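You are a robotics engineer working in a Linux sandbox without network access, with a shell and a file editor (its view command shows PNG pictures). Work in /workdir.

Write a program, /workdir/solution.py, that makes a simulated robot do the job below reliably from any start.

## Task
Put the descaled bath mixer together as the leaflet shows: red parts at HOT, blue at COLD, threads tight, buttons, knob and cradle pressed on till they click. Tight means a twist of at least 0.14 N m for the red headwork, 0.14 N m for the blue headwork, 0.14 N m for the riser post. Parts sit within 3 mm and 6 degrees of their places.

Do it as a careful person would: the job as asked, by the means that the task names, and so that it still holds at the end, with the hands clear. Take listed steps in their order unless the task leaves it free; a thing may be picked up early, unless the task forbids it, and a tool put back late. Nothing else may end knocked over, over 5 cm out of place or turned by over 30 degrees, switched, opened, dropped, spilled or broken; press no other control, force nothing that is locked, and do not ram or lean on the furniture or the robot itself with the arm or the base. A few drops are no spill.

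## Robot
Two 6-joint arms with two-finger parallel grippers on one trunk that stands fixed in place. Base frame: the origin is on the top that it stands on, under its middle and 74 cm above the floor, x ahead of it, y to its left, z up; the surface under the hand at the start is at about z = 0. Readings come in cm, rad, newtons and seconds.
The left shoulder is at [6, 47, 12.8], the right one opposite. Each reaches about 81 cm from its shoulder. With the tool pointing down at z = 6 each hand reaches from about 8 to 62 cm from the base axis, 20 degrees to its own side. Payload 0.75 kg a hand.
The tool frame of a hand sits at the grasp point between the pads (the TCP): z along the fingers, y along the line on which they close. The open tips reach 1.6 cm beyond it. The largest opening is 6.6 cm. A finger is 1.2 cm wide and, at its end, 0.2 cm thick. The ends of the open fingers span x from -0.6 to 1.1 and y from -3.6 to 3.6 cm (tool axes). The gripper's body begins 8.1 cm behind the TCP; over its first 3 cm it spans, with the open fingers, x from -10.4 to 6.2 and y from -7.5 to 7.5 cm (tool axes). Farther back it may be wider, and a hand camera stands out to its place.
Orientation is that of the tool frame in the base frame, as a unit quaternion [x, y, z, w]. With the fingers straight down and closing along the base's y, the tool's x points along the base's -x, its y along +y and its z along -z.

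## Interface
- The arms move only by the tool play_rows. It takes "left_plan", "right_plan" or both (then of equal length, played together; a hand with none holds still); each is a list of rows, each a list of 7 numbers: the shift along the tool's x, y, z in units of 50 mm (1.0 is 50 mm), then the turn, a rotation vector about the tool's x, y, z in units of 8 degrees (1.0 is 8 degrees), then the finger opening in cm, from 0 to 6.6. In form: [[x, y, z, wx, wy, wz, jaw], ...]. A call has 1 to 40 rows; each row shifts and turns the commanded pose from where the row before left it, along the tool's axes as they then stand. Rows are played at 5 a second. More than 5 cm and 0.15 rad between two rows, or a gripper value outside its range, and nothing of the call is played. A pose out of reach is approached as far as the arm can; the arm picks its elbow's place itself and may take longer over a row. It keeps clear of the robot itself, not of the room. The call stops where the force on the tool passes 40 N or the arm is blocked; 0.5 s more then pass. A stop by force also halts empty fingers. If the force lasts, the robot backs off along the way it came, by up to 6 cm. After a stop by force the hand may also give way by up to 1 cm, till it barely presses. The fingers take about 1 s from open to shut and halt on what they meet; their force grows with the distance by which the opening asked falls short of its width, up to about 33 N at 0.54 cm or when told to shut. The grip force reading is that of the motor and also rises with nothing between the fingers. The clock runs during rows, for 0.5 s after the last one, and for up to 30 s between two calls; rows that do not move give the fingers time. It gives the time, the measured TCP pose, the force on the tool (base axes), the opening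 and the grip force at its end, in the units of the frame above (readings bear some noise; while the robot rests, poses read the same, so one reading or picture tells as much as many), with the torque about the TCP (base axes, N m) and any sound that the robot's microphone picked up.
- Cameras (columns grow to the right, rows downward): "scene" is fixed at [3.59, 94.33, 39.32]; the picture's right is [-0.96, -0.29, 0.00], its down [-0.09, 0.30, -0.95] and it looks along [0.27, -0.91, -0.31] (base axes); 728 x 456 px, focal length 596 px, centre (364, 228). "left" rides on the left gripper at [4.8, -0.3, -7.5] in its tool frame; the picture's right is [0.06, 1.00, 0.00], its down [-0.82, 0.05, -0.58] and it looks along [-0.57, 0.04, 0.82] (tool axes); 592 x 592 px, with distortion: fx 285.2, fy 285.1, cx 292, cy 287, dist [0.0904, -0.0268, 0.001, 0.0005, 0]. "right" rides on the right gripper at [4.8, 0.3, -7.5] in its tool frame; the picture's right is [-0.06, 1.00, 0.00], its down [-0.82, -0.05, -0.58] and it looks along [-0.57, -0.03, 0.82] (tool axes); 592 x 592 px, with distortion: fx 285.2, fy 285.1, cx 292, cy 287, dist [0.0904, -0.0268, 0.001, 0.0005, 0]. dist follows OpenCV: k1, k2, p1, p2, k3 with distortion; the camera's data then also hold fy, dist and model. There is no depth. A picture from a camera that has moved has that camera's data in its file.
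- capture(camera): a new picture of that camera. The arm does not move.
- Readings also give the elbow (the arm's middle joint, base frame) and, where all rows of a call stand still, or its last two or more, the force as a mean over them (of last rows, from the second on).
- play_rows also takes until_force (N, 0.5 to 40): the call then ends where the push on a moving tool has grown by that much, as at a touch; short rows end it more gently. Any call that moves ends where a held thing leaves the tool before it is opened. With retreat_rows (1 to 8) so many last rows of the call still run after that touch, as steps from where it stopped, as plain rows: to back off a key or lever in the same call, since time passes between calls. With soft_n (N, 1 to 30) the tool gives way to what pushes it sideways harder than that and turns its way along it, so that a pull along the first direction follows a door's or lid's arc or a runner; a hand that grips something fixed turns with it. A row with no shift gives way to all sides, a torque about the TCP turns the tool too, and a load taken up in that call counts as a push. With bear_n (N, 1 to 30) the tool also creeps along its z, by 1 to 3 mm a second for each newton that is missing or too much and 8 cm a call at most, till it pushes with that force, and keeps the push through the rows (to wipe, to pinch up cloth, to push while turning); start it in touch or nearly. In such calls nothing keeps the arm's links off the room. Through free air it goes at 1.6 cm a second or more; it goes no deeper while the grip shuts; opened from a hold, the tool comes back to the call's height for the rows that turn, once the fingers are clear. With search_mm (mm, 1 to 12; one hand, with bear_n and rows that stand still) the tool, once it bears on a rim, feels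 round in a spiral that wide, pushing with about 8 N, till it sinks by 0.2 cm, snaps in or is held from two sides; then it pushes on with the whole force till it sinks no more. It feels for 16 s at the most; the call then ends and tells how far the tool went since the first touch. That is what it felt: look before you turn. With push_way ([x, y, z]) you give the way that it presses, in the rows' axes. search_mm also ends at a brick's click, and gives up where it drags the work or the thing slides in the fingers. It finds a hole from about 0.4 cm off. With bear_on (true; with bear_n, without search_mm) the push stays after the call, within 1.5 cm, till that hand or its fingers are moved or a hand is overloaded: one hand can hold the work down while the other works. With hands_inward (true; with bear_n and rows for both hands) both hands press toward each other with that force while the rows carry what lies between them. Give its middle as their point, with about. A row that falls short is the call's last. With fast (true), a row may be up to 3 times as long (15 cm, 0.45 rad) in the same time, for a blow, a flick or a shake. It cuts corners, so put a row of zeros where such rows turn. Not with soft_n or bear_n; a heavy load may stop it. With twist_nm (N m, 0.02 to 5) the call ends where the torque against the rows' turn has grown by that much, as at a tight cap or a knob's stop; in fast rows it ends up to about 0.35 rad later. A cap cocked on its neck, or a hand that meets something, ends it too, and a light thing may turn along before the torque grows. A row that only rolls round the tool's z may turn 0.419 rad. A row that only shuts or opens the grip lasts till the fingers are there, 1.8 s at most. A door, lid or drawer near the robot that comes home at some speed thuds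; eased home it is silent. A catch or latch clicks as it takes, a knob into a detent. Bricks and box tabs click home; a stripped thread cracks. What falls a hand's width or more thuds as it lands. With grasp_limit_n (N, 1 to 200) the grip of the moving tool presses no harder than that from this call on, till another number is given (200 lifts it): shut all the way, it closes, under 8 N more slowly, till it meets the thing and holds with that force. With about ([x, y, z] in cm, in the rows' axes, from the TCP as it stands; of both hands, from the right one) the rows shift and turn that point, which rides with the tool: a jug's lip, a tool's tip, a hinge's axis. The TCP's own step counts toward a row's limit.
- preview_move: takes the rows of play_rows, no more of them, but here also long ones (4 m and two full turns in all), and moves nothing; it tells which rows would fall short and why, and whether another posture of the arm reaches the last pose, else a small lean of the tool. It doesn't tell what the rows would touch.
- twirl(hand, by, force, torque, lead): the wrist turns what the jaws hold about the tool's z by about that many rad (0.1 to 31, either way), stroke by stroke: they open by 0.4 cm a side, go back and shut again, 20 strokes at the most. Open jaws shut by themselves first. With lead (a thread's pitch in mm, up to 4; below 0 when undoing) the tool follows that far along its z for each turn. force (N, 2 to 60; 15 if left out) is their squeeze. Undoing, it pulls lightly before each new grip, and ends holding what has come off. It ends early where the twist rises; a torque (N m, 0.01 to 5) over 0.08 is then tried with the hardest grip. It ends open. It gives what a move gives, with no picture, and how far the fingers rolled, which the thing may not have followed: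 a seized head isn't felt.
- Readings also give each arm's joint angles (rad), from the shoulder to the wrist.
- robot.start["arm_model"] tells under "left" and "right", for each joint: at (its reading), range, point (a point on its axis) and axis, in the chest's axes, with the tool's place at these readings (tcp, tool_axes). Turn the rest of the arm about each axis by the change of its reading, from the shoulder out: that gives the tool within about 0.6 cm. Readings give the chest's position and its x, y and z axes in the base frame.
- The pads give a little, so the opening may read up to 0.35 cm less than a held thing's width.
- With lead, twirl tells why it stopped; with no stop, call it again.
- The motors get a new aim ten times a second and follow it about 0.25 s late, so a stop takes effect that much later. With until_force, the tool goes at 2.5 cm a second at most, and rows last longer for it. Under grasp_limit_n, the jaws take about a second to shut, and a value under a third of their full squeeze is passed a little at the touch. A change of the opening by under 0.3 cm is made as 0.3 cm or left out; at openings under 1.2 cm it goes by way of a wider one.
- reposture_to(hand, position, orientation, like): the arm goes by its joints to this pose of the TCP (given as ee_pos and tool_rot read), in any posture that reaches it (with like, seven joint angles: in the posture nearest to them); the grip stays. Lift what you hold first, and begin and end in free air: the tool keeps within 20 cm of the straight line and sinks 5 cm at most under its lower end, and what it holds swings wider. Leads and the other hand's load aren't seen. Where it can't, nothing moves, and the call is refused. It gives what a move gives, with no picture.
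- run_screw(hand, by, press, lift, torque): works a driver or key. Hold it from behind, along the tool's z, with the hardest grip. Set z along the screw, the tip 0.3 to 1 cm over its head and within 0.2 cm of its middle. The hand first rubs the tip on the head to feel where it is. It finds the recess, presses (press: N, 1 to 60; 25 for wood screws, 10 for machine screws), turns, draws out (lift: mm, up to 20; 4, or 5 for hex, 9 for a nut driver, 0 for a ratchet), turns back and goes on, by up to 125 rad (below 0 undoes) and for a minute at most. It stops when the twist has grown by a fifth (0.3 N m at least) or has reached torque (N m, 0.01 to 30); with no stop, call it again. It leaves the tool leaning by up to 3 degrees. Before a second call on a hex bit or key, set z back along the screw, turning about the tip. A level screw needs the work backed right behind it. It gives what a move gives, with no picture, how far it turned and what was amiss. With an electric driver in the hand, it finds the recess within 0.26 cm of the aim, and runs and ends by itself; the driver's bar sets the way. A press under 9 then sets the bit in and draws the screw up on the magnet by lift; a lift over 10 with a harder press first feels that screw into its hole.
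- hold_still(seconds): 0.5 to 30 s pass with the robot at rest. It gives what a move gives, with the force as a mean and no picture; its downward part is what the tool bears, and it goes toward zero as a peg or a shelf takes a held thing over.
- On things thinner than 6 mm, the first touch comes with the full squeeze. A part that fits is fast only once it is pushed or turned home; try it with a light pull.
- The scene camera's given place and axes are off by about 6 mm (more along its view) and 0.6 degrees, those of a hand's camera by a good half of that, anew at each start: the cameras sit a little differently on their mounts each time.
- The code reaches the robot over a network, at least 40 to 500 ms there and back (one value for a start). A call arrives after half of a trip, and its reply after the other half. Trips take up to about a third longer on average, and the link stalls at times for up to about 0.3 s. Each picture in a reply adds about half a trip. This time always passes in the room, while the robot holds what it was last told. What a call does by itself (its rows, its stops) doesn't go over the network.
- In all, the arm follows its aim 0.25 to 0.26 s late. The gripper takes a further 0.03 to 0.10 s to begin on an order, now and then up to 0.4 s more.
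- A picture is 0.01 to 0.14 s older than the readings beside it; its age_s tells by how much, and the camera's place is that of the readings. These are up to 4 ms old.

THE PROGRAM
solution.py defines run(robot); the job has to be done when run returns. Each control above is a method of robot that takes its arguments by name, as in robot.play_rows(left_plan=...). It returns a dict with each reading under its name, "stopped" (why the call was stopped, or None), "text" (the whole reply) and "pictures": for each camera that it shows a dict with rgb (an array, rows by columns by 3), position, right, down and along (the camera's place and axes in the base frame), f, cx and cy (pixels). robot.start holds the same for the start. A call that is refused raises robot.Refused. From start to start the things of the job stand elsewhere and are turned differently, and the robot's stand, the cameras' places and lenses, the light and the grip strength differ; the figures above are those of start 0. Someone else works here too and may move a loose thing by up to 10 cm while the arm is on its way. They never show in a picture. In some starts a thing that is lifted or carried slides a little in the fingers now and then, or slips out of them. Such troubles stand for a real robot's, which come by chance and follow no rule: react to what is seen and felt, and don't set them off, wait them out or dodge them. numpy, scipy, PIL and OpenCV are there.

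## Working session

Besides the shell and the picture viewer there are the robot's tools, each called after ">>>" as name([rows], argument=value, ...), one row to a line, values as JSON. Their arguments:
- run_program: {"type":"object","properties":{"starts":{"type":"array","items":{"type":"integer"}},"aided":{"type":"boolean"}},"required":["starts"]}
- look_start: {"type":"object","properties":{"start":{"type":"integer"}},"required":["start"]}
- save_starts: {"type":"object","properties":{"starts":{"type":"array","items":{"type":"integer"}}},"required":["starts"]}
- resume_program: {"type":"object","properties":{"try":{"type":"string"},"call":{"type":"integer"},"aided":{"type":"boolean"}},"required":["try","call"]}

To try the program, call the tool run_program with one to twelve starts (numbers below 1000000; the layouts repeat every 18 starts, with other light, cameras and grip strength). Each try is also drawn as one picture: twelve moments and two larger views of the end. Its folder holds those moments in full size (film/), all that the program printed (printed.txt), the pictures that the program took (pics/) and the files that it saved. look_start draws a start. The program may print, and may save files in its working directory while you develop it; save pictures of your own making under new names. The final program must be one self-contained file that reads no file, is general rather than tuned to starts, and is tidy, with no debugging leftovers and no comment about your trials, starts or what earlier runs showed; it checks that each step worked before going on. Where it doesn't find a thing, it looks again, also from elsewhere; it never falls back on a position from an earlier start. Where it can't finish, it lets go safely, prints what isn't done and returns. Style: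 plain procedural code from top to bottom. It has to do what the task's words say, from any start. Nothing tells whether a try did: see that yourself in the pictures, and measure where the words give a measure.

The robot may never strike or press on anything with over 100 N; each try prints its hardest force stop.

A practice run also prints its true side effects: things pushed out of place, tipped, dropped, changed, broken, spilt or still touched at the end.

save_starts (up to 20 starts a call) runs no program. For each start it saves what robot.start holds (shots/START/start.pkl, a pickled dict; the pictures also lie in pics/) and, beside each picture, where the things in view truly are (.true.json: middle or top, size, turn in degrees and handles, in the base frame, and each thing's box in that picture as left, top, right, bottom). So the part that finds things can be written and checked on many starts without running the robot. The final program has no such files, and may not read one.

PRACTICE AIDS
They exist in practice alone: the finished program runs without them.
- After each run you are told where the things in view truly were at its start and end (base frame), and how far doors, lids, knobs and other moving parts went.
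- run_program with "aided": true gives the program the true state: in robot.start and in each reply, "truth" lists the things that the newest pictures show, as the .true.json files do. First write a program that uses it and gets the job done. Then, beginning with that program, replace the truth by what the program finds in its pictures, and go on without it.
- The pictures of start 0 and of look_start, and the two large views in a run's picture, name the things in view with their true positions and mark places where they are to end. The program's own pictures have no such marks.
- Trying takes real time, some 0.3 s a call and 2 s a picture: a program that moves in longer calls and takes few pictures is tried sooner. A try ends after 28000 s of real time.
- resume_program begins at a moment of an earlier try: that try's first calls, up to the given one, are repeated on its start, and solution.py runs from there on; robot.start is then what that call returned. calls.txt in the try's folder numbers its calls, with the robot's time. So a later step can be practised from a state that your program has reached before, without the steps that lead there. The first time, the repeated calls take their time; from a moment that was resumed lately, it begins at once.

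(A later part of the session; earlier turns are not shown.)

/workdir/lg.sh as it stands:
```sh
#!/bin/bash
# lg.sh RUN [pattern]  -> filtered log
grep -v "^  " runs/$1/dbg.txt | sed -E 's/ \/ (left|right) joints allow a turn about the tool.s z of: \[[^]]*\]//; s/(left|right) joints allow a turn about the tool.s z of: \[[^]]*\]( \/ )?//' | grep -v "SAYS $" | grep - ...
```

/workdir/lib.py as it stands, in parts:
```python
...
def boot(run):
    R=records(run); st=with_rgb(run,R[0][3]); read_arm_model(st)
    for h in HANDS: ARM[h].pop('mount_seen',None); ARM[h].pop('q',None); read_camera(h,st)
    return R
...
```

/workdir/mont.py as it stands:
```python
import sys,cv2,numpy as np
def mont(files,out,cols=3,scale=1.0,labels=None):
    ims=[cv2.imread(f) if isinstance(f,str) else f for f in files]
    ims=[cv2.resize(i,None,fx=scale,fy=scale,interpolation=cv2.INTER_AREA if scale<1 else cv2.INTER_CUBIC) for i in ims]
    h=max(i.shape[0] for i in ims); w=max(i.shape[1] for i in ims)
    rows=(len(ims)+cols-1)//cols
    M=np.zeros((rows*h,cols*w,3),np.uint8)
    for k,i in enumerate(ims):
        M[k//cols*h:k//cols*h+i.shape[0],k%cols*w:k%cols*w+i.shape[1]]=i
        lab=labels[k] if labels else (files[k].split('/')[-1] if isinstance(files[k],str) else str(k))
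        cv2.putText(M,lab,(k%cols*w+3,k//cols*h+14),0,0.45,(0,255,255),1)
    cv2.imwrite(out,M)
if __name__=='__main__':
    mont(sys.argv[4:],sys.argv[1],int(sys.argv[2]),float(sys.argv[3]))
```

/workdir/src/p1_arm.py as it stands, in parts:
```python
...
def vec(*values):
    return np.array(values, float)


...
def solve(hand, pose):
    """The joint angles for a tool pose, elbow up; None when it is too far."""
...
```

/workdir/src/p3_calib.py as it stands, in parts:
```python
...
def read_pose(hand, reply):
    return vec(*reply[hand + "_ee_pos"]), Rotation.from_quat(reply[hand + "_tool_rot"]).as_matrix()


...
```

>>> run_program(starts=[4,6,8,10,12,13], aided=true)

```text
start 4: the program ran to its end; ended at 3673 s after 1414 calls; force stops 0; side effects: none; picture: runs/010_start4/film.png
truly, at the start (base frame, cm): bath mixer body middle [33.4, 2.5, 4.6], turned -76.0 degrees; washer jumper middle [16.0, 35.3, 2.3], turned 5.0 degrees; bell shroud middle [27.6, 35.7, 2.4], turned 133.0 degrees; washer jumper middle [16.3, 31.8, 2.3], turned 141.0 degrees; bell shroud middle [27.6, 28.3, 2.4], turned -76.0 degrees; diverter piston middle [32.3, 23.6, 2.4], turned -76.0 degrees; cross handle middle [30.8, -16.9, 1.8], turned 0.0 degrees; cross handle middle [36.0, -35.3, 1.8], turned 21.0 degrees; shower handset middle [48.2, -25.3, 3.4], turned -76.0 degrees; red headwork middle [34.8, 34.6, 2.1], turned -8.0 degrees; red index button middle [16.2, 24.3, 1.1], turned -92.0 degrees; blue headwork middle [35.6, 26.0, 2.1], turned -171.0 degrees; blue index button middle [17.5, 19.8, 1.1], turned 12.0 degrees; diverter knob middle [26.6, 22.2, 1.9], turned -76.0 degrees; riser post middle [39.3, -20.8, 6.2], turned -76.0 degrees; handset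 cradle middle [42.1, -31.9, 3.1], turned -76.0 degrees
truly, at the end (base frame, cm): bath mixer body middle [33.2, 2.5, 4.6], turned -76.0 degrees; bell shroud middle [37.8, -5.7, 10.1], turned -155.0 degrees; bell shroud middle [33.2, 11.8, 10.1], turned -79.0 degrees; diverter piston middle [35.4, 3.2, 8.8], turned -90.0 degrees; cross handle middle [37.7, -5.7, 12.6], turned 15.0 degrees; cross handle middle [33.2, 11.9, 12.6], turned -164.0 degrees; shower handset middle [48.2, -25.3, 3.4], turned -76.0 degrees; red index button middle [33.2, 11.8, 14.4], turned 23.0 degrees; blue index button middle [37.7, -5.6, 14.4], turned 117.0 degrees; diverter knob middle [30.1, 1.7, 9.3], turned -113.0 degrees; riser post middle [39.3, -20.8, 6.2], turned -76.0 degrees; handset cradle middle [42.1, -31.9, 3.1], turned -76.0 degrees; valve parts board middle [26.6, 29.6, 1.0], turned -76.0 degrees; orange towel middle [47.7, 49.8, 2.5], its own corners [[46.1, 57.6, 0.5], [38.7, 45.6, 1.5], [57.7, 47.1, 0.3], [43.0, 54.8, 5.4]], 24% lying open; shower parts board middle [40.8, -26.6, 2.2], turned -76.0 degrees
Not done (it could not be made fast): riser, cradle, handset

start 6: the program ran to its end; ended at 1561 s after 612 calls; force stops 0; side effects: none; picture: runs/010_start6/film.png
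truly, at the start (base frame, cm): bath mixer body middle [24.8, 1.1, 4.6], turned -165.0 degrees; washer jumper middle [22.4, 39.4, 0.6], turned 8.0 degrees; bell shroud middle [31.3, 28.8, 2.4], turned -156.0 degrees; washer jumper middle [25.4, 31.5, 2.3], turned 158.0 degrees; bell shroud middle [18.2, 28.6, 2.1], turned 39.0 degrees; diverter piston middle [38.3, 25.9, 2.4], turned -162.0 degrees; cross handle middle [24.1, -24.5, 1.8], turned 0.0 degrees; cross handle middle [21.4, -34.0, 1.8], turned 100.0 degrees; shower handset middle [37.6, -32.9, 3.4], turned -90.0 degrees; red headwork middle [37.4, 31.7, 4.2], turned -90.0 degrees; red index button middle [23.1, 22.2, 1.5], turned 134.0 degrees; blue headwork middle [38.2, 18.9, 2.1], turned 53.0 degrees; blue index button middle [17.9, 16.8, 1.0], turned 88.0 degrees; diverter knob middle [28.1, 19.0, 1.9], turned -90.0 degrees; riser post middle [30.0, -26.4, 6.2], turned -90.0 degrees; handset cradle middle [30.1, -37.9, 3.1], turned -90.0 degrees
truly, at the end (base frame, cm): bath mixer body middle [24.8, 1.1, 4.6], turned -165.0 degrees; washer jumper middle [13.7, 6.2, 0.7], turned 95.0 degrees; bell shroud middle [31.3, 28.8, 2.4], turned -156.0 degrees; washer jumper middle [34.0, 1.3, 8.4], turned 25.0 degrees; bell shroud middle [18.2, 28.6, 2.1], turned 39.0 degrees; diverter piston middle [25.3, -1.2, 8.8], turned 176.0 degrees; cross handle middle [24.1, -24.5, 1.8], turned 0.0 degrees; cross handle middle [21.4, -34.0, 1.8], turned 100.0 degrees; shower handset middle [37.6, -32.9, 3.4], turned -90.0 degrees; red headwork middle [37.4, 31.7, 4.2], turned -90.0 degrees; blue headwork middle [38.2, 18.9, 2.1], turned 55.0 degrees; blue index button middle [17.9, 16.8, 1.0], turned 88.0 degrees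; diverter knob middle [28.1, 19.0, 1.9], turned -90.0 degrees; riser post middle [30.0, -26.4, 6.2], turned -90.0 degrees; handset cradle middle [30.1, -37.9, 3.1], turned -90.0 degrees; shower parts board middle [30.1, -32.4, 2.2], turned -90.0 degrees
Not done (there is no way to take the jumper): jumper, red headwork, blue headwork, shroud, shroud, handle, handle, knob, red button, blue button, riser, cradle, handset

start 8: the program ran to its end; ended at 1745 s after 1194 calls; force stops 0; side effects: none; picture: runs/010_start8/film.png
truly, at the start (base frame, cm): bath mixer body middle [27.7, 4.2, 4.6], turned -16.0 degrees; washer jumper middle [40.4, 42.4, 2.3], turned -74.0 degrees; bell shroud middle [26.9, 45.2, 2.0], turned -53.0 degrees; washer jumper middle [36.4, 36.5, 2.3], turned -147.0 degrees; bell shroud middle [34.0, 31.9, 2.4], turned -93.0 degrees; diverter piston middle [39.9, 28.8, 2.4], turned 132.0 degrees; cross handle middle [22.7, -15.3, 1.8], turned -100.0 degrees; cross handle middle [21.2, -23.6, 1.8], turned -100.0 degrees; shower handset middle [35.1, -25.2, 3.4], turned -100.0 degrees; red headwork middle [45.2, 39.9, 2.1], turned 33.0 degrees; red index button middle [27.4, 29.9, 1.5], turned -73.0 degrees; blue headwork middle [22.3, 35.3, 2.1], turned 175.0 degrees; diverter knob middle [31.2, 26.4, 1.9], turned -93.0 degrees; riser post middle [28.9, -17.4, 6.2], turned -100.0 degrees; handset cradle middle [26.8, -28.8, 3.1], turned -100.0 degrees; valve parts board middle [33.5, 33.5, 1.0], turned -93.0 degrees
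truly, at the end (base frame, cm): bath mixer body middle [27.8, 4.7, 4.6], turned -14.0 degrees; bell shroud middle [37.1, 4.7, 10.1], turned 158.0 degrees; bell shroud middle [19.7, 9.1, 10.1], turned -133.0 degrees; cross handle middle [19.7, 9.2, 12.6], turned 75.0 degrees; cross handle middle [37.2, 4.7, 12.7], turned -14.0 degrees; shower handset middle [35.0, -25.3, 3.4], turned -100.0 degrees; red index button middle [19.7, 9.2, 14.3], turned -98.0 degrees; blue index button middle [37.1, 4.7, 14.5], turned 15.0 degrees; diverter knob middle [27.0, 1.5, 9.3], turned -127.0 degrees; riser post middle [28.4, 6.9, 13.6], turned -119.0 degrees; handset cradle middle [28.4, 6.9, 20.0], turned -14.0 degrees; valve parts board middle [33.5, 33.5, 1.0], turned -93.0 degrees; shower parts board middle [27.8, -23.4, 2.2], turned -100.0 degrees; yellow t-shirt middle [51.8, -38.9, 3.1], its own corners (two of the hem, then the upper outer ends) [[48.5, -39.8, 0.9], [51.1, -40.6, 0.1], [57.1, -47.8, 0.1], [49.7, -28.8, 0.2]], the middle of its top edge [56.3, -37.5, 0.2], 22% lying open; orange towel middle [59.6, 46.3, 2.5], its own corners [[60.5, 54.3, 0.6], [49.8, 45.0, 1.5], [68.4, 40.7, 0.3], [56.7, 52.6, 5.2]], 23% lying open; oak tray middle [25.6, 45.0, -20.3], turned -93.0 degrees
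Not done (there is no way to take the handset): handset

start 10: the program ran to its end; ended at 996 s after 177 calls; force stops 1, the hardest at 40 N; side effects: none; picture: runs/010_start10/film.png
truly, at the start (base frame, cm): bath mixer body middle [30.8, 3.5, 4.6], turned -76.0 degrees; washer jumper middle [21.7, 27.7, 2.3], turned -9.0 degrees; bell shroud middle [23.1, 36.1, 2.4], turned -76.0 degrees; washer jumper middle [9.1, 33.1, 0.6], turned 164.0 degrees; bell shroud middle [28.6, 43.4, 2.1], turned 4.0 degrees; diverter piston middle [29.8, 28.8, 2.4], turned 166.0 degrees; cross handle middle [29.8, -20.1, 1.8], turned -83.0 degrees; cross handle middle [29.1, -32.1, 1.8], turned -114.0 degrees; shower handset middle [44.6, -25.9, 3.4], turned -83.0 degrees; red headwork middle [33.0, 33.1, 2.1], turned -58.0 degrees; red index button middle [17.2, 26.4, 1.5], turned -76.0 degrees; blue headwork middle [34.0, 25.0, 2.1], turned -63.0 degrees; blue index button middle [19.4, 19.5, 1.5], turned 21.0 degrees; diverter knob middle [28.9, 22.9, 1.9], turned 122.0 degrees; riser post middle [36.4, -20.3, 6.2], turned -83.0 degrees; handset cradle middle [37.8, -31.7, 3.1], turned -83.0 degrees
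truly, at the end (base frame, cm): bath mixer body middle [30.8, 3.5, 4.6], turned -76.0 degrees; washer jumper middle [30.8, 12.8, 8.4], turned 138.0 degrees; bell shroud middle [23.1, 36.1, 2.4], turned -76.0 degrees; washer jumper middle [9.1, 33.4, 0.6], turned 127.0 degrees; diverter piston middle [33.2, 4.1, 8.8], turned 145.0 degrees; cross handle middle [29.8, -20.1, 1.8], turned -83.0 degrees; cross handle middle [29.1, -32.1, 1.8], turned -114.0 degrees; shower handset middle [44.6, -25.9, 3.4], turned -83.0 degrees; red headwork middle [33.0, 33.1, 2.1], turned -59.0 degrees; red index button middle [17.2, 26.4, 1.5], turned -76.0 degrees; blue headwork middle [34.0, 25.0, 2.1], turned -64.0 degrees; blue index button middle [19.4, 19.5, 1.5], turned 21.0 degrees; diverter knob middle [28.9, 22.9, 1.9], turned 122.0 degrees; riser post middle [36.4, -20.3, 6.2], turned -83.0 degrees; handset cradle middle [37.8, -31.7, 3.1], turned -83.0 degrees; valve parts board middle [23.9, 30.7, 1.0], turned -76.0 degrees
Not done (stopped in row 3 (left hand): the arm was blocked (arm near the robot's body); the commanded pose is now the measured one): jumper, red headwork, blue headwork, shroud, shroud, handle, handle, knob, red button, blue button, riser, cradle, handset

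start 12: the program ran to its end; ended at 1385 s after 805 calls; force stops 0; side effects: none; picture: runs/010_start12/film.png
truly, at the start (base frame, cm): bath mixer body middle [30.2, -4.0, 4.6], turned -173.0 degrees; washer jumper middle [37.1, 22.4, 2.3], turned -34.0 degrees; bell shroud middle [41.8, 17.0, 2.1], turned 96.0 degrees; washer jumper middle [26.0, 25.5, 2.3], turned 88.0 degrees; bell shroud middle [31.3, 24.0, 2.4], turned -82.0 degrees; diverter piston middle [32.9, 34.5, 2.4], turned 112.0 degrees; cross handle middle [27.9, -18.3, 1.0], turned -53.0 degrees; cross handle middle [32.3, -35.7, 1.8], turned -81.0 degrees; shower handset middle [46.0, -32.4, 3.4], turned -81.0 degrees; red headwork middle [48.8, 29.3, 1.3], turned -95.0 degrees; red index button middle [21.0, 22.8, 1.5], turned 44.0 degrees; blue headwork middle [42.9, 25.4, 1.0], turned 22.0 degrees; blue index button middle [21.6, 11.6, 0.7], turned -64.0 degrees; diverter knob middle [29.8, 18.0, 1.9], turned -82.0 degrees; riser post middle [38.3, -30.3, 2.1], turned -143.0 degrees; handset cradle middle [39.4, -38.5, 3.1], turned -81.0 degrees
truly, at the end (base frame, cm): bath mixer body middle [30.2, -4.4, 4.6], turned -174.0 degrees; bell shroud middle [21.5, -7.5, 10.1], turned 86.0 degrees; bell shroud middle [39.4, -5.8, 10.1], turned -25.0 degrees; diverter piston middle [30.4, -6.7, 8.8], turned 105.0 degrees; cross handle middle [21.5, -7.6, 12.6], turned 6.0 degrees; cross handle middle [39.4, -5.8, 12.6], turned -172.0 degrees; shower handset middle [31.9, -6.5, 19.8], turned -174.0 degrees; red index button middle [39.4, -5.8, 14.4], turned -116.0 degrees; blue index button middle [21.5, -7.6, 14.4], turned -67.0 degrees; diverter knob middle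 [29.9, -1.1, 9.3], turned -94.0 degrees; riser post middle [30.5, -6.7, 13.6], turned -75.0 degrees; handset cradle middle [30.5, -6.7, 20.0], turned -174.0 degrees; shower parts board middle [38.2, -33.2, 2.2], turned -81.0 degrees; valve parts board middle [30.5, 25.4, 1.0], turned -82.0 degrees

start 13: the program ran to its end; ended at 1274 s after 735 calls; force stops 0; side effects: none; picture: runs/010_start13/film.png
truly, at the start (base frame, cm): bath mixer body middle [33.3, 4.0, 4.6], turned -76.0 degrees; washer jumper middle [37.0, 38.3, 1.7], turned 6.0 degrees; bell shroud middle [34.4, 24.1, 2.4], turned -130.0 degrees; washer jumper middle [24.6, 35.4, 2.3], turned -157.0 degrees; bell shroud middle [27.4, 29.8, 2.4], turned -76.0 degrees; diverter piston middle [35.9, 33.1, 2.4], turned -125.0 degrees; cross handle middle [32.6, -20.6, 1.8], turned -80.0 degrees; cross handle middle [34.0, -29.0, 1.8], turned -80.0 degrees; shower handset middle [47.7, -25.7, 3.4], turned -80.0 degrees; red headwork middle [32.4, 38.3, 4.2], turned -76.0 degrees; red index button middle [15.7, 25.4, 0.7], turned 13.0 degrees; blue headwork middle [23.8, 43.2, 1.0], turned 103.0 degrees; blue index button middle [22.9, 18.6, 0.7], turned 78.0 degrees; diverter knob middle [26.5, 23.7, 1.9], turned -76.0 degrees; riser post middle [38.1, -10.3, 1.3], turned 115.0 degrees; handset cradle middle [41.1, -31.8, 3.1], turned -80.0 degrees
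truly, at the end (base frame, cm): bath mixer body middle [33.4, 4.0, 4.6], turned -75.0 degrees; bell shroud middle [33.3, 13.4, 10.1], turned -124.0 degrees; bell shroud middle [38.0, -4.1, 10.1], turned 172.0 degrees; cross handle middle [33.4, 13.3, 12.6], turned 16.0 degrees; cross handle middle [38.0, -4.1, 12.6], turned 15.0 degrees; shower handset middle [35.2, 6.1, 19.8], turned -74.0 degrees; red index button middle [33.3, 13.3, 14.4], turned -35.0 degrees; blue index button middle [37.9, -4.1, 14.4], turned 99.0 degrees; diverter knob middle [30.2, 3.2, 9.3], turned -113.0 degrees; riser post middle [35.6, 4.6, 13.6], turned -34.0 degrees; handset cradle middle [35.6, 4.6, 20.0], turned -74.0 degrees; valve parts board middle [26.4, 31.2, 1.0], turned -75.0 degrees; orange towel middle [47.7, 51.2, 2.5], its own corners [[46.0, 59.1, 0.5], [38.6, 47.0, 1.5], [57.6, 48.5, 0.3], [42.9, 56.3, 5.4]], 24% lying open; shower parts board middle [39.9, -26.5, 2.2], turned -81.0 degrees
```

```bash
cd /workdir && for s in 12 13; do echo == $s; ./lg.sh 010_start$s "PLAN|SETBACK|DONE|HEARD|AGAIN|FOUND|SCREW|blocked|END|stopped" 150; done
```

```text
== 12
[76 171s] PLAN piston 1.25 piston direct left (1, 0, -20) [32.36 34.53  2.4 ]
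[97 213s] DONE 1 None
[97 213s] PLAN jumper 1.41 jumper direct left (1, 0, 30) [25.49 25.48  2.3 ]
[117 249s] DONE 2 None
[117 249s] PLAN jumper 1.03 jumper direct left (1, 0, 10) [36.64 22.47  2.3 ]
[137 284s] DONE 3 None
[137 284s] PLAN red headwork 2.92 red headwork relay left (0, 0, 100) [48.43 29.42  1.4 ]
[154 340s] PLAN red headwork 1.38 red headwork direct left (1, 0, -80) [13.94  1.96  1.75]
[174 375s] SCREW right 0.968 5.24
[207 443s] stopped stopped in row 14 (right hand): the torque grew by the amount asked; the commanded pose is now the measured one
[214 448s] DONE 4 None
[214 448s] PLAN blue headwork 4.41 blue headwork direct left (2, 0.35, -80) [42.81 25.4   1.41]
[231 485s] TRUE blocked at 0.15 blue headwork [9.   0.07 8.3 ] tilt 0 yaw 18 mixer [30.2, -4.2, 4.6] -174
[241 494s] SCREW right 0.909 5.24
[275 563s] stopped stopped in row 13 (right hand): the torque grew by the amount asked; the commanded pose is now the measured one
[294 581s] DONE 5 None
[294 581s] PLAN shroud 0.991 shroud direct left (0, 0, -30) [30.84 24.05  2.35]
[318 622s] DONE 6 None
[393 785s] PLAN shroud 0.854 shroud direct left (0, 0, 30) [41.   17.32  1.69]
[396 803s] SETBACK the shroud is not where it was
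[404 817s] AGAIN shroud 4 [0.1  0.05 0.15] [0.5  0.88 4.  ]
[404 817s] FOUND shroud [41.05 17.34  2.11] 17.9 0.647
[404 817s] PLAN shroud 0.752 shroud direct left (0, 0, 20) [41.05 17.34  2.11]
[427 856s] DONE 7 None
[427 856s] PLAN handle 1.17 handle direct right (0, 0, 0) [ 31.9  -35.48   1.8 ]
[451 897s] DONE 8 None
[451 897s] PLAN handle 0.488 handle direct right (0, 0, 0) [ 27.5  -18.21   1.  ]
[474 929s] DONE 9 None
[474 929s] PLAN knob 0.102 knob direct left (0, 0, 0) [29.29 18.1   1.9 ]
[489 955s] TRUE blocked at 0.94 knob [-0.15 -5.6   9.1 ] tilt 1 yaw 80 mixer [30.2, -4.3, 4.6] -174
[497 965s] HEARD snap
[502 970s] DONE 10 None
[502 970s] PLAN red button 1.01 red button direct left (1, 0, 30) [20.5  22.82  1.5 ]
[515 994s] TRUE blocked at 0.83 red button [-9.1   0.06 14.3 ] tilt 2 yaw 58 mixer [30.2, -4.3, 4.6] -174
[521 1000s] HEARD snap
[526 1005s] DONE 11 None
[526 1005s] PLAN blue button 0.641 blue button direct right (1, 0, -20) [21.11 11.65  0.7 ]
[540 1039s] TRUE blocked at 0.70 blue button [ 8.89 -0.02 14.3 ] tilt 0 yaw 107 mixer [30.2, -4.3, 4.6] -174
[547 1047s] HEARD snap
[552 1052s] DONE 12 None
[552 1052s] PLAN riser 1.49 riser direct right (1, 0, 90) [ 38.31 -29.63   2.69]
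[571 1083s] SCREW right 0.551 5.24
[604 1148s] stopped stopped in row 13 (right hand): the torque grew by the amount asked; the commanded pose is now the measured one
[624 1169s] stopped stopped in row 3 (right hand): the torque grew by the amount asked; the commanded pose is now the measured one
[644 1188s] stopped stopped in row 3 (right hand): the torque grew by the amount asked; the commanded pose is now the measured one
[664 1207s] stopped stopped in row 3 (right hand): the torque grew by the amount asked; the commanded pose is now the measured one
[684 1226s] SCREW right 0.527 5.24
[692 1235s] stopped stopped in row 3 (right hand): the torque grew by the amount asked; the commanded pose is now the measured one
[712 1254s] stopped stopped in row 3 (right hand): the torque grew by the amount asked; the commanded pose is now the measured one
[732 1274s] stopped stopped in row 2 (right hand): the torque grew by the amount asked; the commanded pose is now the measured one
[751 1291s] DONE 13 None
[751 1291s] PLAN cradle 0.145 cradle direct right (0, 0, 0) [ 38.96 -38.34   3.03]
[780 1336s] HEARD snap
[784 1340s] DONE 14 None
[784 1340s] PLAN handset 0.482 handset direct right (0, 0, -90) [ 44.99 -32.23   3.41]
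[804 1377s] DONE 15 None
[805 1385s] END wall 3789 cpu 120
== 13
[38 66s] PLAN piston 0.646 piston direct left (1, 0, -10) [35.19 33.05  2.4 ]
[59 121s] DONE 1 None
[59 121s] PLAN jumper 0.865 jumper direct left (1, 0, 10) [23.9  35.32  2.3 ]
[75 151s] TRUE blocked at 0.89 jumper [-8.85  0.22  7.6 ] tilt 5 yaw -95 mixer [33.3, 4.0, 4.6] -76
[85 160s] DONE 2 None
[85 160s] PLAN jumper 1.22 jumper direct left (1, 0, 20) [35.84 38.18  1.73]
[92 175s] SETBACK the fingers did not shut on the part
[101 192s] AGAIN jumper 4 [ 0.07 -0.01 -0.26] [0.58 1.   4.  ]
[101 192s] FOUND jumper [35.69 38.2   1.36] 22.8 0.582
[101 192s] PLAN jumper 1.24 jumper direct left (1, 0, 20) [35.69 38.2   1.36]
[107 204s] SETBACK the fingers did not shut on the part
[116 219s] AGAIN jumper 4 [-0.02  0.   -0.17] [0.6 1.  4. ]
[116 219s] FOUND jumper [35.76 38.15  1.18] 23.1 0.597
[116 219s] PLAN jumper 1.79 jumper direct left (1, 0, -30) [35.76 38.15  1.18]
[124 239s] SETBACK the fingers did not shut on the part
[133 254s] AGAIN jumper 4 [0.04 0.1  0.28] [0.64 1.   4.  ]
[133 254s] FOUND jumper [35.86 38.06  1.68] 7.84 0.642
[133 254s] PLAN jumper 1.47 jumper direct left (1, 0, -20) [35.86 38.06  1.68]
[152 287s] DONE 3 None
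[152 287s] PLAN red headwork 0.0634 red headwork direct left (1, 0, 0) [31.71 38.26  4.2 ]
[171 318s] SCREW left 0.535 5.24
[203 377s] stopped stopped in row 11 (left hand): the torque grew by the amount asked; the commanded pose is now the measured one
[215 388s] DONE 4 None
[215 388s] PLAN blue headwork 4.38 blue headwork relay left (0, 0.35, 100) [23.05 43.32  1.39]
[231 444s] PLAN blue headwork 1.44 blue headwork direct right (1, 0, -70) [14.05 -0.03  1.44]
[248 481s] TRUE blocked at 0.16 blue headwork [ 8.8  -0.06  8.4 ] tilt 1 yaw 74 mixer [33.3, 4.0, 4.6] -76
[258 490s] SCREW right 0.542 5.24
[290 546s] stopped stopped in row 3 (right hand): the torque grew by the amount asked; the commanded pose is now the measured one
[310 568s] stopped stopped in row 10 (right hand): the torque grew by the amount asked; the commanded pose is now the measured one
[319 576s] DONE 5 None
[319 576s] PLAN shroud 0.0658 shroud direct left (0, 0, 0) [33.78 24.11  2.35]
[342 614s] DONE 6 None
[342 614s] PLAN shroud 0.994 shroud direct left (0, 0, -30) [26.77 29.77  2.35]
[344 620s] SETBACK the shroud is not where it was
[352 632s] AGAIN shroud 4 [-0.09  0.09  0.16] [0.62 1.   4.  ]
[352 632s] FOUND shroud [26.67 29.85  2.5 ] 0.566 0.618
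[352 632s] PLAN shroud 0.993 shroud direct left (0, 0, -30) [26.67 29.86  2.35]
[373 666s] DONE 7 None
[373 666s] PLAN handle 1.92 handle relay right (0, 0, 0) [ 32.27 -20.6    1.8 ]
[390 699s] PLAN handle 0.496 handle direct left (0, 0, 0) [14.04  0.02  0.98]
[412 737s] DONE 8 None
[412 737s] PLAN handle 1.25 handle direct right (0, 0, 0) [ 33.77 -28.98   1.8 ]
[428 763s] TRUE blocked at 2.69 handle [ 9.01  0.05 14.3 ] tilt 1 yaw 90 mixer [33.4, 4.0, 4.6] -75
[441 777s] DONE 9 None
[441 777s] PLAN knob 0.081 knob direct left (0, 0, 0) [25.91 23.59  1.9 ]
[458 809s] HEARD snap
[463 814s] DONE 10 None
[463 814s] PLAN red button 0.108 red button direct left (1, 0, 0) [15.04 25.27  0.7 ]
[476 837s] HEARD snap
[481 842s] DONE 11 None
[481 842s] PLAN blue button 1.75 blue button direct left (1, 0, -20) [22.33 18.49  0.7 ]
[495 866s] TRUE blocked at 0.70 blue button [ 9.11  0.02 14.3 ] tilt 4 yaw 174 mixer [33.4, 4.0, 4.6] -75
[502 873s] TRUE blocked at 0.86 blue button [ 8.97  0.27 14.5 ] tilt 1 yaw 174 mixer [33.4, 4.0, 4.6] -75
[511 883s] HEARD snap
[515 887s] DONE 12 None
[515 887s] PLAN riser 10.6 riser relay right (0, 0.35, -90) [ 37.48 -10.87   1.86]
[533 950s] PLAN riser 1.58 riser direct left (1, 0, 80) [13.16  0.06  1.73]
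[553 989s] SCREW left 0.558 5.24
[586 1054s] stopped stopped in row 13 (left hand): the torque grew by the amount asked; the commanded pose is now the measured one
[606 1076s] stopped stopped in row 3 (left hand): the torque grew by the amount asked; the commanded pose is now the measured one
[626 1095s] stopped stopped in row 3 (left hand): the torque grew by the amount asked; the commanded pose is now the measured one
[645 1113s] DONE 13 None
[645 1113s] PLAN cradle 1.48 cradle relay right (0, 0, 0) [ 40.88 -31.79   3.03]
[662 1146s] PLAN cradle 0.38 cradle direct left (0, 0, -10) [14.14  0.28  2.18]
[691 1196s] HEARD snap
[695 1200s] DONE 14 None
[695 1200s] PLAN handset 2.59 handset direct right (0, 0.35, -60) [ 46.84 -25.58   3.35]
[715 1237s] PLAN handset 0.819 handset direct left (0, 0, -110) [34.37  6.03 19.7 ]
[734 1269s] DONE 15 None
[735 1274s] END wall 3363 cpu 163
```

```bash
cd /workdir && ./lg.sh 010_start12 . 170 | awk -F'[][ ]' '$2>=174 && $2<=296' | grep -vE "bring|held|at part" | head -90
```

```text
[174 375s] TRUE seated red headwork [-8.99  0.01  8.3 ] tilt 0 yaw -105 mixer [30.2, -4.0, 4.6] -173
[174 375s] mixer [-1.36  1.57 -0.23  0.68  0.8  -1.27] 0.554
[174 375s] part red headwork [-0.14  0.75  0.54 -1.1  -0.62 -0.22] [0.71 1.   1.  ]
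[174 375s] seat? [ 0.01 -0.08  0.05] [1.27 0.75]
[174 375s] SCREW right 0.968 5.24
[177 391s] TRUE seated red headwork [-8.99  0.01  8.3 ] tilt 0 yaw -105 mixer [30.2, -4.0, 4.6] -173
[177 391s] mixer [-0.7   3.08 -1.7   0.19  0.41  0.55] 0.586
[177 391s] part red headwork [ 0.05  0.48  0.71  0.18 -0.03 -0.61] [0.65 1.   1.  ]
[181 396s] stroke [1.44 0.9  2.79] 2.53 0.01 [ 1.9  3.4 -0.4]
[183 401s] rolled 5.23 [ 0.98 -1.19  2.08] 2.53 0.08 0.00736 [ 0.6 -0.3 -4.1]
[186 403s] TRUE stroke red headwork [-9.01 -0.05  8.1 ] tilt 0 yaw -29 mixer [30.2, -4.2, 4.6] -174
[189 410s] stroke [ 0.01 -2.58 -3.66] 2.53 0.01 [-4.7 -4.8 -0.2]
[191 415s] rolled 5.23 [ 0.21 -3.19 -5.02] 2.53 0.06 0.0033 [-0.2 -0.1  9.4]
[194 417s] TRUE stroke red headwork [-9.01 -0.05  8.  ] tilt 0 yaw 30 mixer [30.2, -4.2, 4.6] -174
[197 424s] stroke [ 1.43 -1.91 -2.09] 2.53 -0.01 [5.2 5.3 1. ]
[199 430s] rolled 5.23 [ 0.32 -2.53 -2.73] 2.53 0.1 0.00312 [-0.5 -4.1 -8.3]
[202 432s] TRUE stroke red headwork [-9.01 -0.05  7.8 ] tilt 0 yaw 90 mixer [30.2, -4.3, 4.6] -174
[205 438s] stroke [ 0.79 -2.47 -6.98] 2.53 -0.04 [-1.6 -4.3  1. ]
[207 443s] stopped stopped in row 14 (right hand): the torque grew by the amount asked; the commanded pose is now the measured one
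[207 443s] rolled 3.32 [-0.16 -2.55 -7.52] 2.54 -0.28 0 [0.1 0.3 5.8]
[210 445s] TRUE stroke red headwork [-9.    0.05  7.7 ] tilt 0 yaw -100 mixer [30.2, -4.2, 4.6] -174
[214 448s] TRUE seated red headwork [-9.    0.05  7.7 ] tilt 0 yaw -100 mixer [30.2, -4.2, 4.6] -174
[214 448s] mixer [ 1.29 -2.58  0.12 -0.49  0.11 -0.3 ] 0.584
[214 448s] part red headwork [-0.93 -0.48  0.05 -0.09 -0.25  4.21] [0.69 1.   1.  ]
[214 448s] DONE 4 None
[214 448s] PLAN blue headwork 4.41 blue headwork direct left (2, 0.35, -80) [42.81 25.4   1.41]
[217 461s] part blue headwork [ 0.49 -0.52  0.09 -0.74  0.75 -0.23] [0.68 1.   1.  ]
[217 461s] TRUE take blue headwork [-15.72 -30.41  -2.4 ] tilt 101 yaw -164 mixer [30.2, -4.2, 4.6] -174
[220 466s] opening 1.72
[223 476s] mixer [ 0.59 -3.11  2.14 -0.96 -0.31  0.21] 0.616
[225 478s] mixer [-0.26 -0.57 -0.37 -0.24  0.09 -0.07] 0.565
[231 485s] TRUE blocked at 0.15 blue headwork [9.   0.07 8.3 ] tilt 0 yaw 18 mixer [30.2, -4.2, 4.6] -174
[233 486s] mixer [ 1.08  0.16  2.21  0.35 -0.56 -0.02] 0.571
[241 494s] TRUE seated blue headwork [9.   0.07 8.3 ] tilt 0 yaw 16 mixer [30.2, -4.3, 4.6] -174
[241 494s] mixer [ 0.55 -0.24 -3.14  0.2  -0.02  0.16] 0.604
[241 494s] part blue headwork [-0.36 -0.3   1.95 -1.1  -0.89  1.28] [0.7 1.  1. ]
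[241 494s] seat? [0.04 0.03 0.2 ] [1.43 0.97]
[241 494s] SCREW right 0.909 5.24
[245 512s] TRUE seated blue headwork [9.   0.07 8.3 ] tilt 0 yaw 16 mixer [30.2, -4.3, 4.6] -174
[245 512s] mixer [-2.74  3.31 -1.45  0.95  0.8  -0.64] 0.586
[245 512s] part blue headwork [-0.32  0.22  0.21  0.13  0.13 -1.36] [0.7 1.  1. ]
[249 517s] stroke [-0.58 -0.18  0.34] 2.92 -0.01 [2.2 6.4 0.4]
[251 522s] rolled 5.22 [-0.07 -0.33 -1.03] 2.92 0.03 0.0141 [-0.8 -1.7  4.6]
[254 524s] TRUE stroke blue headwork [9.   0.07 8.1 ] tilt 0 yaw 77 mixer [30.2, -4.3, 4.6] -174
[257 531s] stroke [ 0.19  0.41 -1.56] 2.92 -0.02 [ 1.7  4.8 -0.2]
[259 536s] rolled 5.22 [ 0.31  0.52 -2.95] 2.92 0.02 0.0152 [0.4 2.8 0.2]
[262 538s] TRUE stroke blue headwork [9.   0.07 8.  ] tilt 0 yaw 138 mixer [30.2, -4.3, 4.6] -174
[265 545s] stroke [ 0.18  0.18 -3.82] 2.92 0.02 [-2.  -3.5  0.3]
[267 550s] rolled 5.23 [ 0.11  0.4  -5.24] 2.92 0.08 0.0116 [ 0.1  2.3 -0.1]
[270 552s] TRUE stroke blue headwork [9.   0.07 7.8 ] tilt 0 yaw -160 mixer [30.2, -4.3, 4.6] -174
[273 559s] stroke [-0.2  -0.1  -4.03] 2.9 -0.02 [ 0.1 -0.9  0.5]
[275 563s] stopped stopped in row 13 (right hand): the torque grew by the amount asked; the commanded pose is now the measured one
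[275 563s] rolled 3.08 [-0.55 -0.11 -4.98] 2.62 -0.08 0 [-2.  -2.4  1.9]
[276 564s] twist 3.1 2.53 0.030 0.0193
[277 565s] twist 3.13 2.53 0.070 0.0227
[278 566s] twist 3.17 2.53 0.080 0.0208
[279 567s] twist 3.21 2.53 0.070 0.021
[280 568s] twist 3.25 2.53 0.090 0.0214
[281 569s] twist 3.28 2.53 0.090 0.0239
[282 570s] twist 3.31 2.53 0.140 0.0294
[283 571s] twist 3.34 2.53 0.140 0.0253
[284 572s] twist 3.37 2.53 0.170 0.03
[285 573s] twist 3.4 2.53 0.190 0.0289
[286 574s] twist 3.42 2.53 0.220 0.0289
[287 575s] twist 3.44 2.53 0.210 0.0328
[290 577s] TRUE stroke blue headwork [9.   0.07 7.7 ] tilt 0 yaw 29 mixer [30.2, -4.3, 4.6] -174
[294 581s] TRUE seated blue headwork [9.   0.07 7.7 ] tilt 0 yaw 29 mixer [30.2, -4.3, 4.6] -174
[294 581s] mixer [ 0.29 -0.34 -0.02 -0.23 -0.36  0.01] 0.609
[294 581s] part blue headwork [ 0.3   0.14  0.39 -0.01 -0.11 12.79] [0.67 1.   1.  ]
[294 581s] DONE 5 None
[294 581s] PLAN shroud 0.991 shroud direct left (0, 0, -30) [30.84 24.05  2.35]
```

```bash
cd /workdir && ./lg.sh 010_start12 . 170 | awk -F'[][ ]' '$2>=571 && $2<=645' | head -70
```

```text
[571 1083s] TRUE seated riser [-0.06  0.02  8.75] tilt 0 yaw 98 mixer [30.2, -4.3, 4.6] -174
[571 1083s] mixer [ 0.1   0.67 -0.57  0.05 -0.11 -0.54] 0.552
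[571 1083s] part riser [ 0.04 -0.09  0.8   0.85 -0.28  0.08] [0.66 1.   1.  ]
[571 1083s] seat? [-0.    0.01  0.08] [0.9  0.36]
[571 1083s] SCREW right 0.551 5.24
[574 1097s] TRUE seated riser [-0.06  0.02  8.75] tilt 0 yaw 98 mixer [30.2, -4.3, 4.6] -174
[574 1097s] mixer [-1.75 -3.42 -0.09 -0.58  0.22 -0.59] 0.552
[574 1097s] part riser [ 0.15  0.32  0.04  0.33 -0.01  0.09] [0.67 1.   1.  ]
[578 1102s] stroke [-0.85  0.12  0.45] 1.3 0 [0.5 0.5 0. ]
[580 1107s] rolled 5.23 [-0.38 -1.66 -1.06] 1.3 0.02 0.00558 [ 1.3 -0.8  0.1]
[583 1109s] TRUE stroke riser [-0.06  0.02  8.65] tilt 0 yaw 162 mixer [30.2, -4.4, 4.6] -174
[586 1116s] stroke [ 1.   -0.14 -1.34] 1.3 -0.07 [-1.1 -4.3  1.4]
[588 1121s] rolled 5.23 [ 0.49  0.48 -2.32] 1.3 0.04 0.00516 [1.4 0.1 1.4]
[591 1123s] TRUE stroke riser [-0.06  0.02  8.45] tilt 0 yaw -137 mixer [30.2, -4.4, 4.6] -174
[594 1130s] stroke [-0.97 -0.81 -3.16] 1.3 0.01 [ 0.8 -0.6  6. ]
[596 1135s] rolled 5.23 [-0.73 -1.59 -4.01] 1.3 0.06 0.0012 [-0.5 -1.8 -0.2]
[599 1137s] TRUE stroke riser [-0.06  0.02  8.35] tilt 0 yaw -77 mixer [30.2, -4.4, 4.6] -174
[602 1144s] stroke [ 0.06 -0.41 -4.33] 1.3 0 [-0.7 -2.8  4. ]
[604 1148s] stopped stopped in row 13 (right hand): the torque grew by the amount asked; the commanded pose is now the measured one
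[604 1148s] rolled 3.14 [-0.14 -0.69 -5.03] 1.32 -0.16 0 [-1.  -2.4 -0.4]
[605 1149s] twist 3.14 1.3 0.080 0.0364
[606 1150s] twist 3.18 1.3 0.080 0.0321
[607 1151s] twist 3.21 1.3 0.130 0.0393
[608 1152s] twist 3.24 1.3 0.120 0.0351
[609 1153s] twist 3.27 1.3 0.140 0.0431
[610 1154s] twist 3.3 1.3 0.180 0.042
[611 1155s] twist 3.32 1.3 0.230 0.0474
[612 1156s] twist 3.35 1.3 0.210 0.0383
[613 1157s] twist 3.37 1.3 0.200 0.0444
[614 1158s] twist 3.39 1.3 0.210 0.0448
[615 1159s] twist 3.41 1.3 0.160 0.0444
[616 1160s] twist 3.45 1.3 0.150 0.0366
[619 1162s] TRUE stroke riser [-0.06  0.02  8.25] tilt 0 yaw 105 mixer [30.2, -4.4, 4.6] -174
[622 1167s] stroke [ 0.36 -0.22 -5.31] 1.3 -0.03 [2.7 3.1 3.2]
[624 1169s] stopped stopped in row 3 (right hand): the torque grew by the amount asked; the commanded pose is now the measured one
[624 1169s] rolled 0.145 [ 0.48 -0.31 -5.84] 1.32 -0.11 0 [-2.3 -1.6  1.3]
[625 1170s] twist 0.137 1.3 0.130 0.0414
[626 1171s] twist 0.169 1.3 0.160 0.0409
[627 1172s] twist 0.201 1.3 0.190 0.0373
[628 1173s] twist 0.219 1.3 0.200 0.0449
[629 1174s] twist 0.242 1.3 0.220 0.0467
[630 1175s] twist 0.266 1.3 0.210 0.0455
[631 1176s] twist 0.296 1.3 0.180 0.0394
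[632 1177s] twist 0.313 1.3 0.160 0.0481
[633 1178s] twist 0.343 1.3 0.160 0.0469
[634 1179s] twist 0.382 1.3 0.130 0.0365
[635 1180s] twist 0.41 1.3 0.100 0.04
[636 1181s] twist 0.447 1.3 0.070 0.0368
[639 1183s] TRUE stroke riser [-0.06  0.02  8.25] tilt 0 yaw 103 mixer [30.2, -4.4, 4.6] -174
[642 1186s] stroke [ 1.27 -0.37 -5.97] 1.36 -0.05 [-2.  -4.   6.1]
[644 1188s] stopped stopped in row 3 (right hand): the torque grew by the amount asked; the commanded pose is now the measured one
[644 1188s] rolled 0.16 [ 2.81 -0.43 -5.34] 1.32 -0.2 0 [3.6 4.1 1.6]
[645 1189s] twist 0.152 1.3 0.110 0.0325
```

```bash
cd /workdir && cat > t_tw.py <<'E'
from lib import *
run=sys.argv[1]; h=sys.argv[2]; a,b=int(sys.argv[3]),int(sys.argv[4]); R=boot(run); cum=0; q0=None
for n,name,k,d,w in R:
    if a<=n<=b and name=='play_rows':
        p=read_pose(h,d); q=solve(h,p); rows=np.array(k[h+'_plan']); q0=q if q0 is None else q0
        print(n,'cmd %.3f'%rad(8*rows[:,5].sum()),'dq',(1000*(q-q0)).round(),'tq',(vec(*d[h+'_torque'])@p[1]).round(2),'F',d[h+'_ft_force'],d[h+'_opening'],d[h+'_grasp_force'],'S' if d['stopped'] else ''); q0=q
E
python3 t_tw.py 010_start12 right 602 637; python3 t_tw.py 010_start12 right 205 208;  python3 t_tw.py 010_start12 right 273 288
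```

```text
602 cmd 0.000 dq [0. 0. 0. 0. 0. 0.] tq [-0.07 -0.06 -0.  ] F [-0.7, -2.8, 4.0] 1.3 32.8 
603 cmd -0.000 dq [0. 0. 0. 0. 0. 0.] tq [-0.02 -0.06  0.01] F [0.0, -0.9, 5.2] 1.3 32.8 
604 cmd 5.235 dq [  -1.   -1.    4.    4.   -2. 3144.] tq [-0.1  -0.11  0.16] F [-1.0, -2.4, -0.4] 1.32 33.0 S
605 cmd 0.028 dq [-0. -0.  0.  0. -0. -8.] tq [ 0.04  0.07 -0.08] F [-0.1, 0.6, 0.6] 1.3 32.5 
606 cmd 0.036 dq [ 0.  0. -0. -0.  1. 40.] tq [-0.02  0.04 -0.08] F [-0.1, -0.6, 0.3] 1.3 33.3 
607 cmd 0.036 dq [ 1.  1. -2. -1.  3. 29.] tq [-0.02  0.07 -0.13] F [1.3, 0.4, 0.0] 1.3 32.4 
608 cmd 0.031 dq [-0. -0.  1.  1. -1. 36.] tq [-0.06  0.04 -0.12] F [0.3, -0.8, -0.6] 1.3 32.7 
609 cmd 0.032 dq [ 0.  0. -0. -0.  0. 24.] tq [-0.01  0.05 -0.14] F [-0.8, -0.4, 1.1] 1.3 32.8 
610 cmd 0.030 dq [-0. -1.  1.  1. -2. 32.] tq [-0.1   0.06 -0.18] F [-1.1, -1.8, -0.9] 1.3 32.6 
611 cmd 0.027 dq [ 1. -1.  1. -2. -1. 21.] tq [-0.06  0.04 -0.23] F [-0.9, -1.5, 0.2] 1.3 32.6 
612 cmd 0.022 dq [ 1.  1. -2. -1.  3. 31.] tq [-0.02  0.08 -0.21] F [0.5, 0.8, 2.1] 1.3 32.7 
613 cmd 0.024 dq [-0. -1.  1.  1. -2. 18.] tq [ 0.02  0.08 -0.2 ] F [-0.6, 1.4, 2.9] 1.3 33.1 
614 cmd 0.025 dq [ 0.  0. -0. -0.  0. 24.] tq [-0.01  0.05 -0.21] F [0.3, 2.0, 3.3] 1.3 32.8 
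615 cmd 0.024 dq [ 0.  0. -0. -0.  1. 24.] tq [-0.03  0.05 -0.16] F [0.5, 1.6, 2.5] 1.3 33.3 
616 cmd 0.028 dq [ 0.  0. -0. -0.  1. 36.] tq [-0.02  0.03 -0.15] F [0.9, 1.3, 3.8] 1.3 33.2 
617 cmd -0.039 dq [ -0.   0.  -0.   0.  -0. -12.] tq [-0.22 -0.08  0.19] F [1.2, 0.2, -2.8] 1.3 33.2 
618 cmd 0.000 dq [  0.  -1.   1.  -0.   4. -12.] tq [-0.09 -0.04 -0.01] F [-1.0, -2.3, -1.3] 2.7 0.1 
620 cmd -3.427 dq [   -0.     1.    -2.    -2.    -1. -3427.] tq [-0.11 -0.05 -0.  ] F [0.1, 1.5, 0.9] 2.7 0.0 
621 cmd -0.020 dq [  0.  -0.   1.  -1.  -6. -22.] tq [-0.09 -0.14  0.01] F [3.6, 5.2, 0.6] 2.7 0.0 
622 cmd 0.000 dq [ 0. -3.  4. -2. -5.  1.] tq [-0.02 -0.11  0.03] F [2.7, 3.1, 3.2] 1.3 33.4 
623 cmd -0.022 dq [ -0.  -6.   9.   1. -11. -10.] tq [-0.1  -0.16  0.16] F [2.2, 4.6, 5.2] 1.3 33.1 
624 cmd 5.267 dq [ -0.   0.   0.   1.  -0. 176.] tq [-0.    0.08  0.11] F [-2.3, -1.6, 1.3] 1.32 32.9 S
625 cmd 0.033 dq [-0. -0.  1.  0. -0. -8.] tq [-0.03 -0.06 -0.13] F [-0.8, -0.7, 0.1] 1.3 33.2 
626 cmd 0.031 dq [-0.  1. -1. -0.  1. 32.] tq [-0.05 -0.1  -0.16] F [0.3, 0.6, 0.4] 1.3 33.1 
627 cmd 0.028 dq [ 1. -1.  1. -4. -2. 32.] tq [-0.08 -0.12 -0.19] F [1.0, 0.3, 0.1] 1.3 33.2 
628 cmd 0.026 dq [-0.  0. -1. -0.  1. 18.] tq [-0.13 -0.04 -0.21] F [0.3, 0.4, -0.5] 1.3 32.7 
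629 cmd 0.025 dq [-1. -1.  2.  1. -2. 23.] tq [-0.13 -0.   -0.23] F [0.9, 0.7, -0.1] 1.3 32.8 
630 cmd 0.023 dq [-0.  1. -1. -0.  1. 24.] tq [-0.14  0.01 -0.22] F [0.8, 0.8, 1.3] 1.3 33.1 
631 cmd 0.024 dq [-0.  0. -1. -0.  1. 30.] tq [-0.07 -0.06 -0.18] F [1.0, 0.8, -0.2] 1.3 32.5 
632 cmd 0.027 dq [-0.  0. -1. -0.  1. 18.] tq [-0.17  0.05 -0.17] F [0.4, -0.2, 0.6] 1.3 33.2 
633 cmd 0.028 dq [-0.  0.  0.  1. -1. 30.] tq [-0.13  0.07 -0.17] F [0.7, 0.1, 1.2] 1.3 33.2 
634 cmd 0.028 dq [ 0. -0.  0. -2. -0. 39.] tq [-0.07 -0.02 -0.13] F [0.1, -0.3, 0.6] 1.3 33.3 
635 cmd 0.031 dq [-0.  1. -1. -0.  1. 28.] tq [-0.13  0.03 -0.11] F [-0.1, -1.7, 1.4] 1.3 32.9 
636 cmd 0.034 dq [-1. -1.  1. -0.  1. 37.] tq [-0.08  0.01 -0.07] F [1.1, -0.8, 2.3] 1.3 33.4 
637 cmd -0.036 dq [ -1.  -1.   2.   1.  -3. -13.] tq [-0.18 -0.08  0.2 ] F [0.7, 1.0, 4.1] 1.3 33.4 
205 cmd 0.000 dq [0. 0. 0. 0. 0. 0.] tq [-0.09 -0.02  0.04] F [-1.6, -4.3, 1.0] 2.53 33.3 
206 cmd 0.003 dq [-0. -0.  0.  0. -0. -2.] tq [-0.07 -0.12  0.02] F [1.0, 0.0, 9.2] 2.53 32.4 
207 cmd 5.236 dq [   1.   -1.    3.    3.    0. 3323.] tq [ 0.03 -0.03  0.28] F [0.1, 0.3, 5.8] 2.54 32.7 S
208 cmd 0.000 dq [ -1.   1.  -2.   2.   2. -13.] tq [0.06 0.   0.23] F [1.3, 2.2, 5.1] 2.53 33.5 
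273 cmd 0.000 dq [0. 0. 0. 0. 0. 0.] tq [0.14 0.09 0.03] F [0.1, -0.9, 0.5] 2.9 33.6 
274 cmd -0.001 dq [-1. -1.  2.  1. -2. -1.] tq [-0.06 -0.11 -0.  ] F [-0.8, -1.3, 7.6] 2.9 32.1 
275 cmd 5.243 dq [   1.    2.    2.    1.   -2. 3087.] tq [-0.12  0.    0.08] F [-2.0, -2.4, 1.9] 2.62 32.8 S
276 cmd 0.036 dq [ 0.  1. -2. -1.  3. 17.] tq [-0.06  0.16 -0.03] F [-0.6, -1.2, 0.4] 2.53 32.6 
277 cmd 0.041 dq [ 0. -1.  2. -1. -3. 38.] tq [-0.03  0.12 -0.07] F [0.2, 0.7, 0.0] 2.53 33.4 
278 cmd 0.037 dq [ 0.  0. -1. -0.  1. 39.] tq [ 0.01  0.13 -0.08] F [-0.7, -1.4, -0.9] 2.53 33.4 
279 cmd 0.036 dq [-0. -0.  1.  1. -1. 36.] tq [-0.    0.08 -0.07] F [-0.8, -1.7, -0.6] 2.53 32.9 
280 cmd 0.037 dq [ 0.  0. -0. -0.  0. 37.] tq [-0.07  0.13 -0.09] F [-0.9, -0.7, 0.7] 2.53 32.5 
281 cmd 0.035 dq [ 0.  0. -1. -0.  1. 33.] tq [-0.03  0.02 -0.09] F [-0.7, -0.2, -0.2] 2.53 33.4 
282 cmd 0.035 dq [-0. -1.  1.  1. -2. 30.] tq [-0.02  0.05 -0.14] F [-0.3, 0.4, 0.8] 2.53 33.0 
283 cmd 0.030 dq [ 0.  0. -1. -0.  1. 34.] tq [-0.    0.08 -0.14] F [-0.1, 0.2, -0.2] 2.53 33.0 
284 cmd 0.030 dq [ 1. -0.  0. -2. -1. 26.] tq [ 0.01  0.03 -0.17] F [-0.4, 0.6, 0.2] 2.53 32.8 
285 cmd 0.028 dq [ 0.  0. -0. -0.  1. 29.] tq [ 0.02  0.03 -0.19] F [-0.9, 0.2, 0.4] 2.53 32.8 
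286 cmd 0.026 dq [-0. -1.  1.  1. -2. 26.] tq [ 0.01  0.01 -0.22] F [0.6, 0.8, -0.3] 2.53 33.1 
287 cmd 0.023 dq [ 0.  1. -2. -1.  3. 19.] tq [ 0.03  0.08 -0.21] F [-0.2, 0.2, 0.9] 2.53 33.1 
288 cmd -0.036 dq [0. 0. 0. 0. 0. 0.] tq [-0.11  0.15  0.07] F [-1.4, -1.5, 0.0] 2.53 32.5 
```

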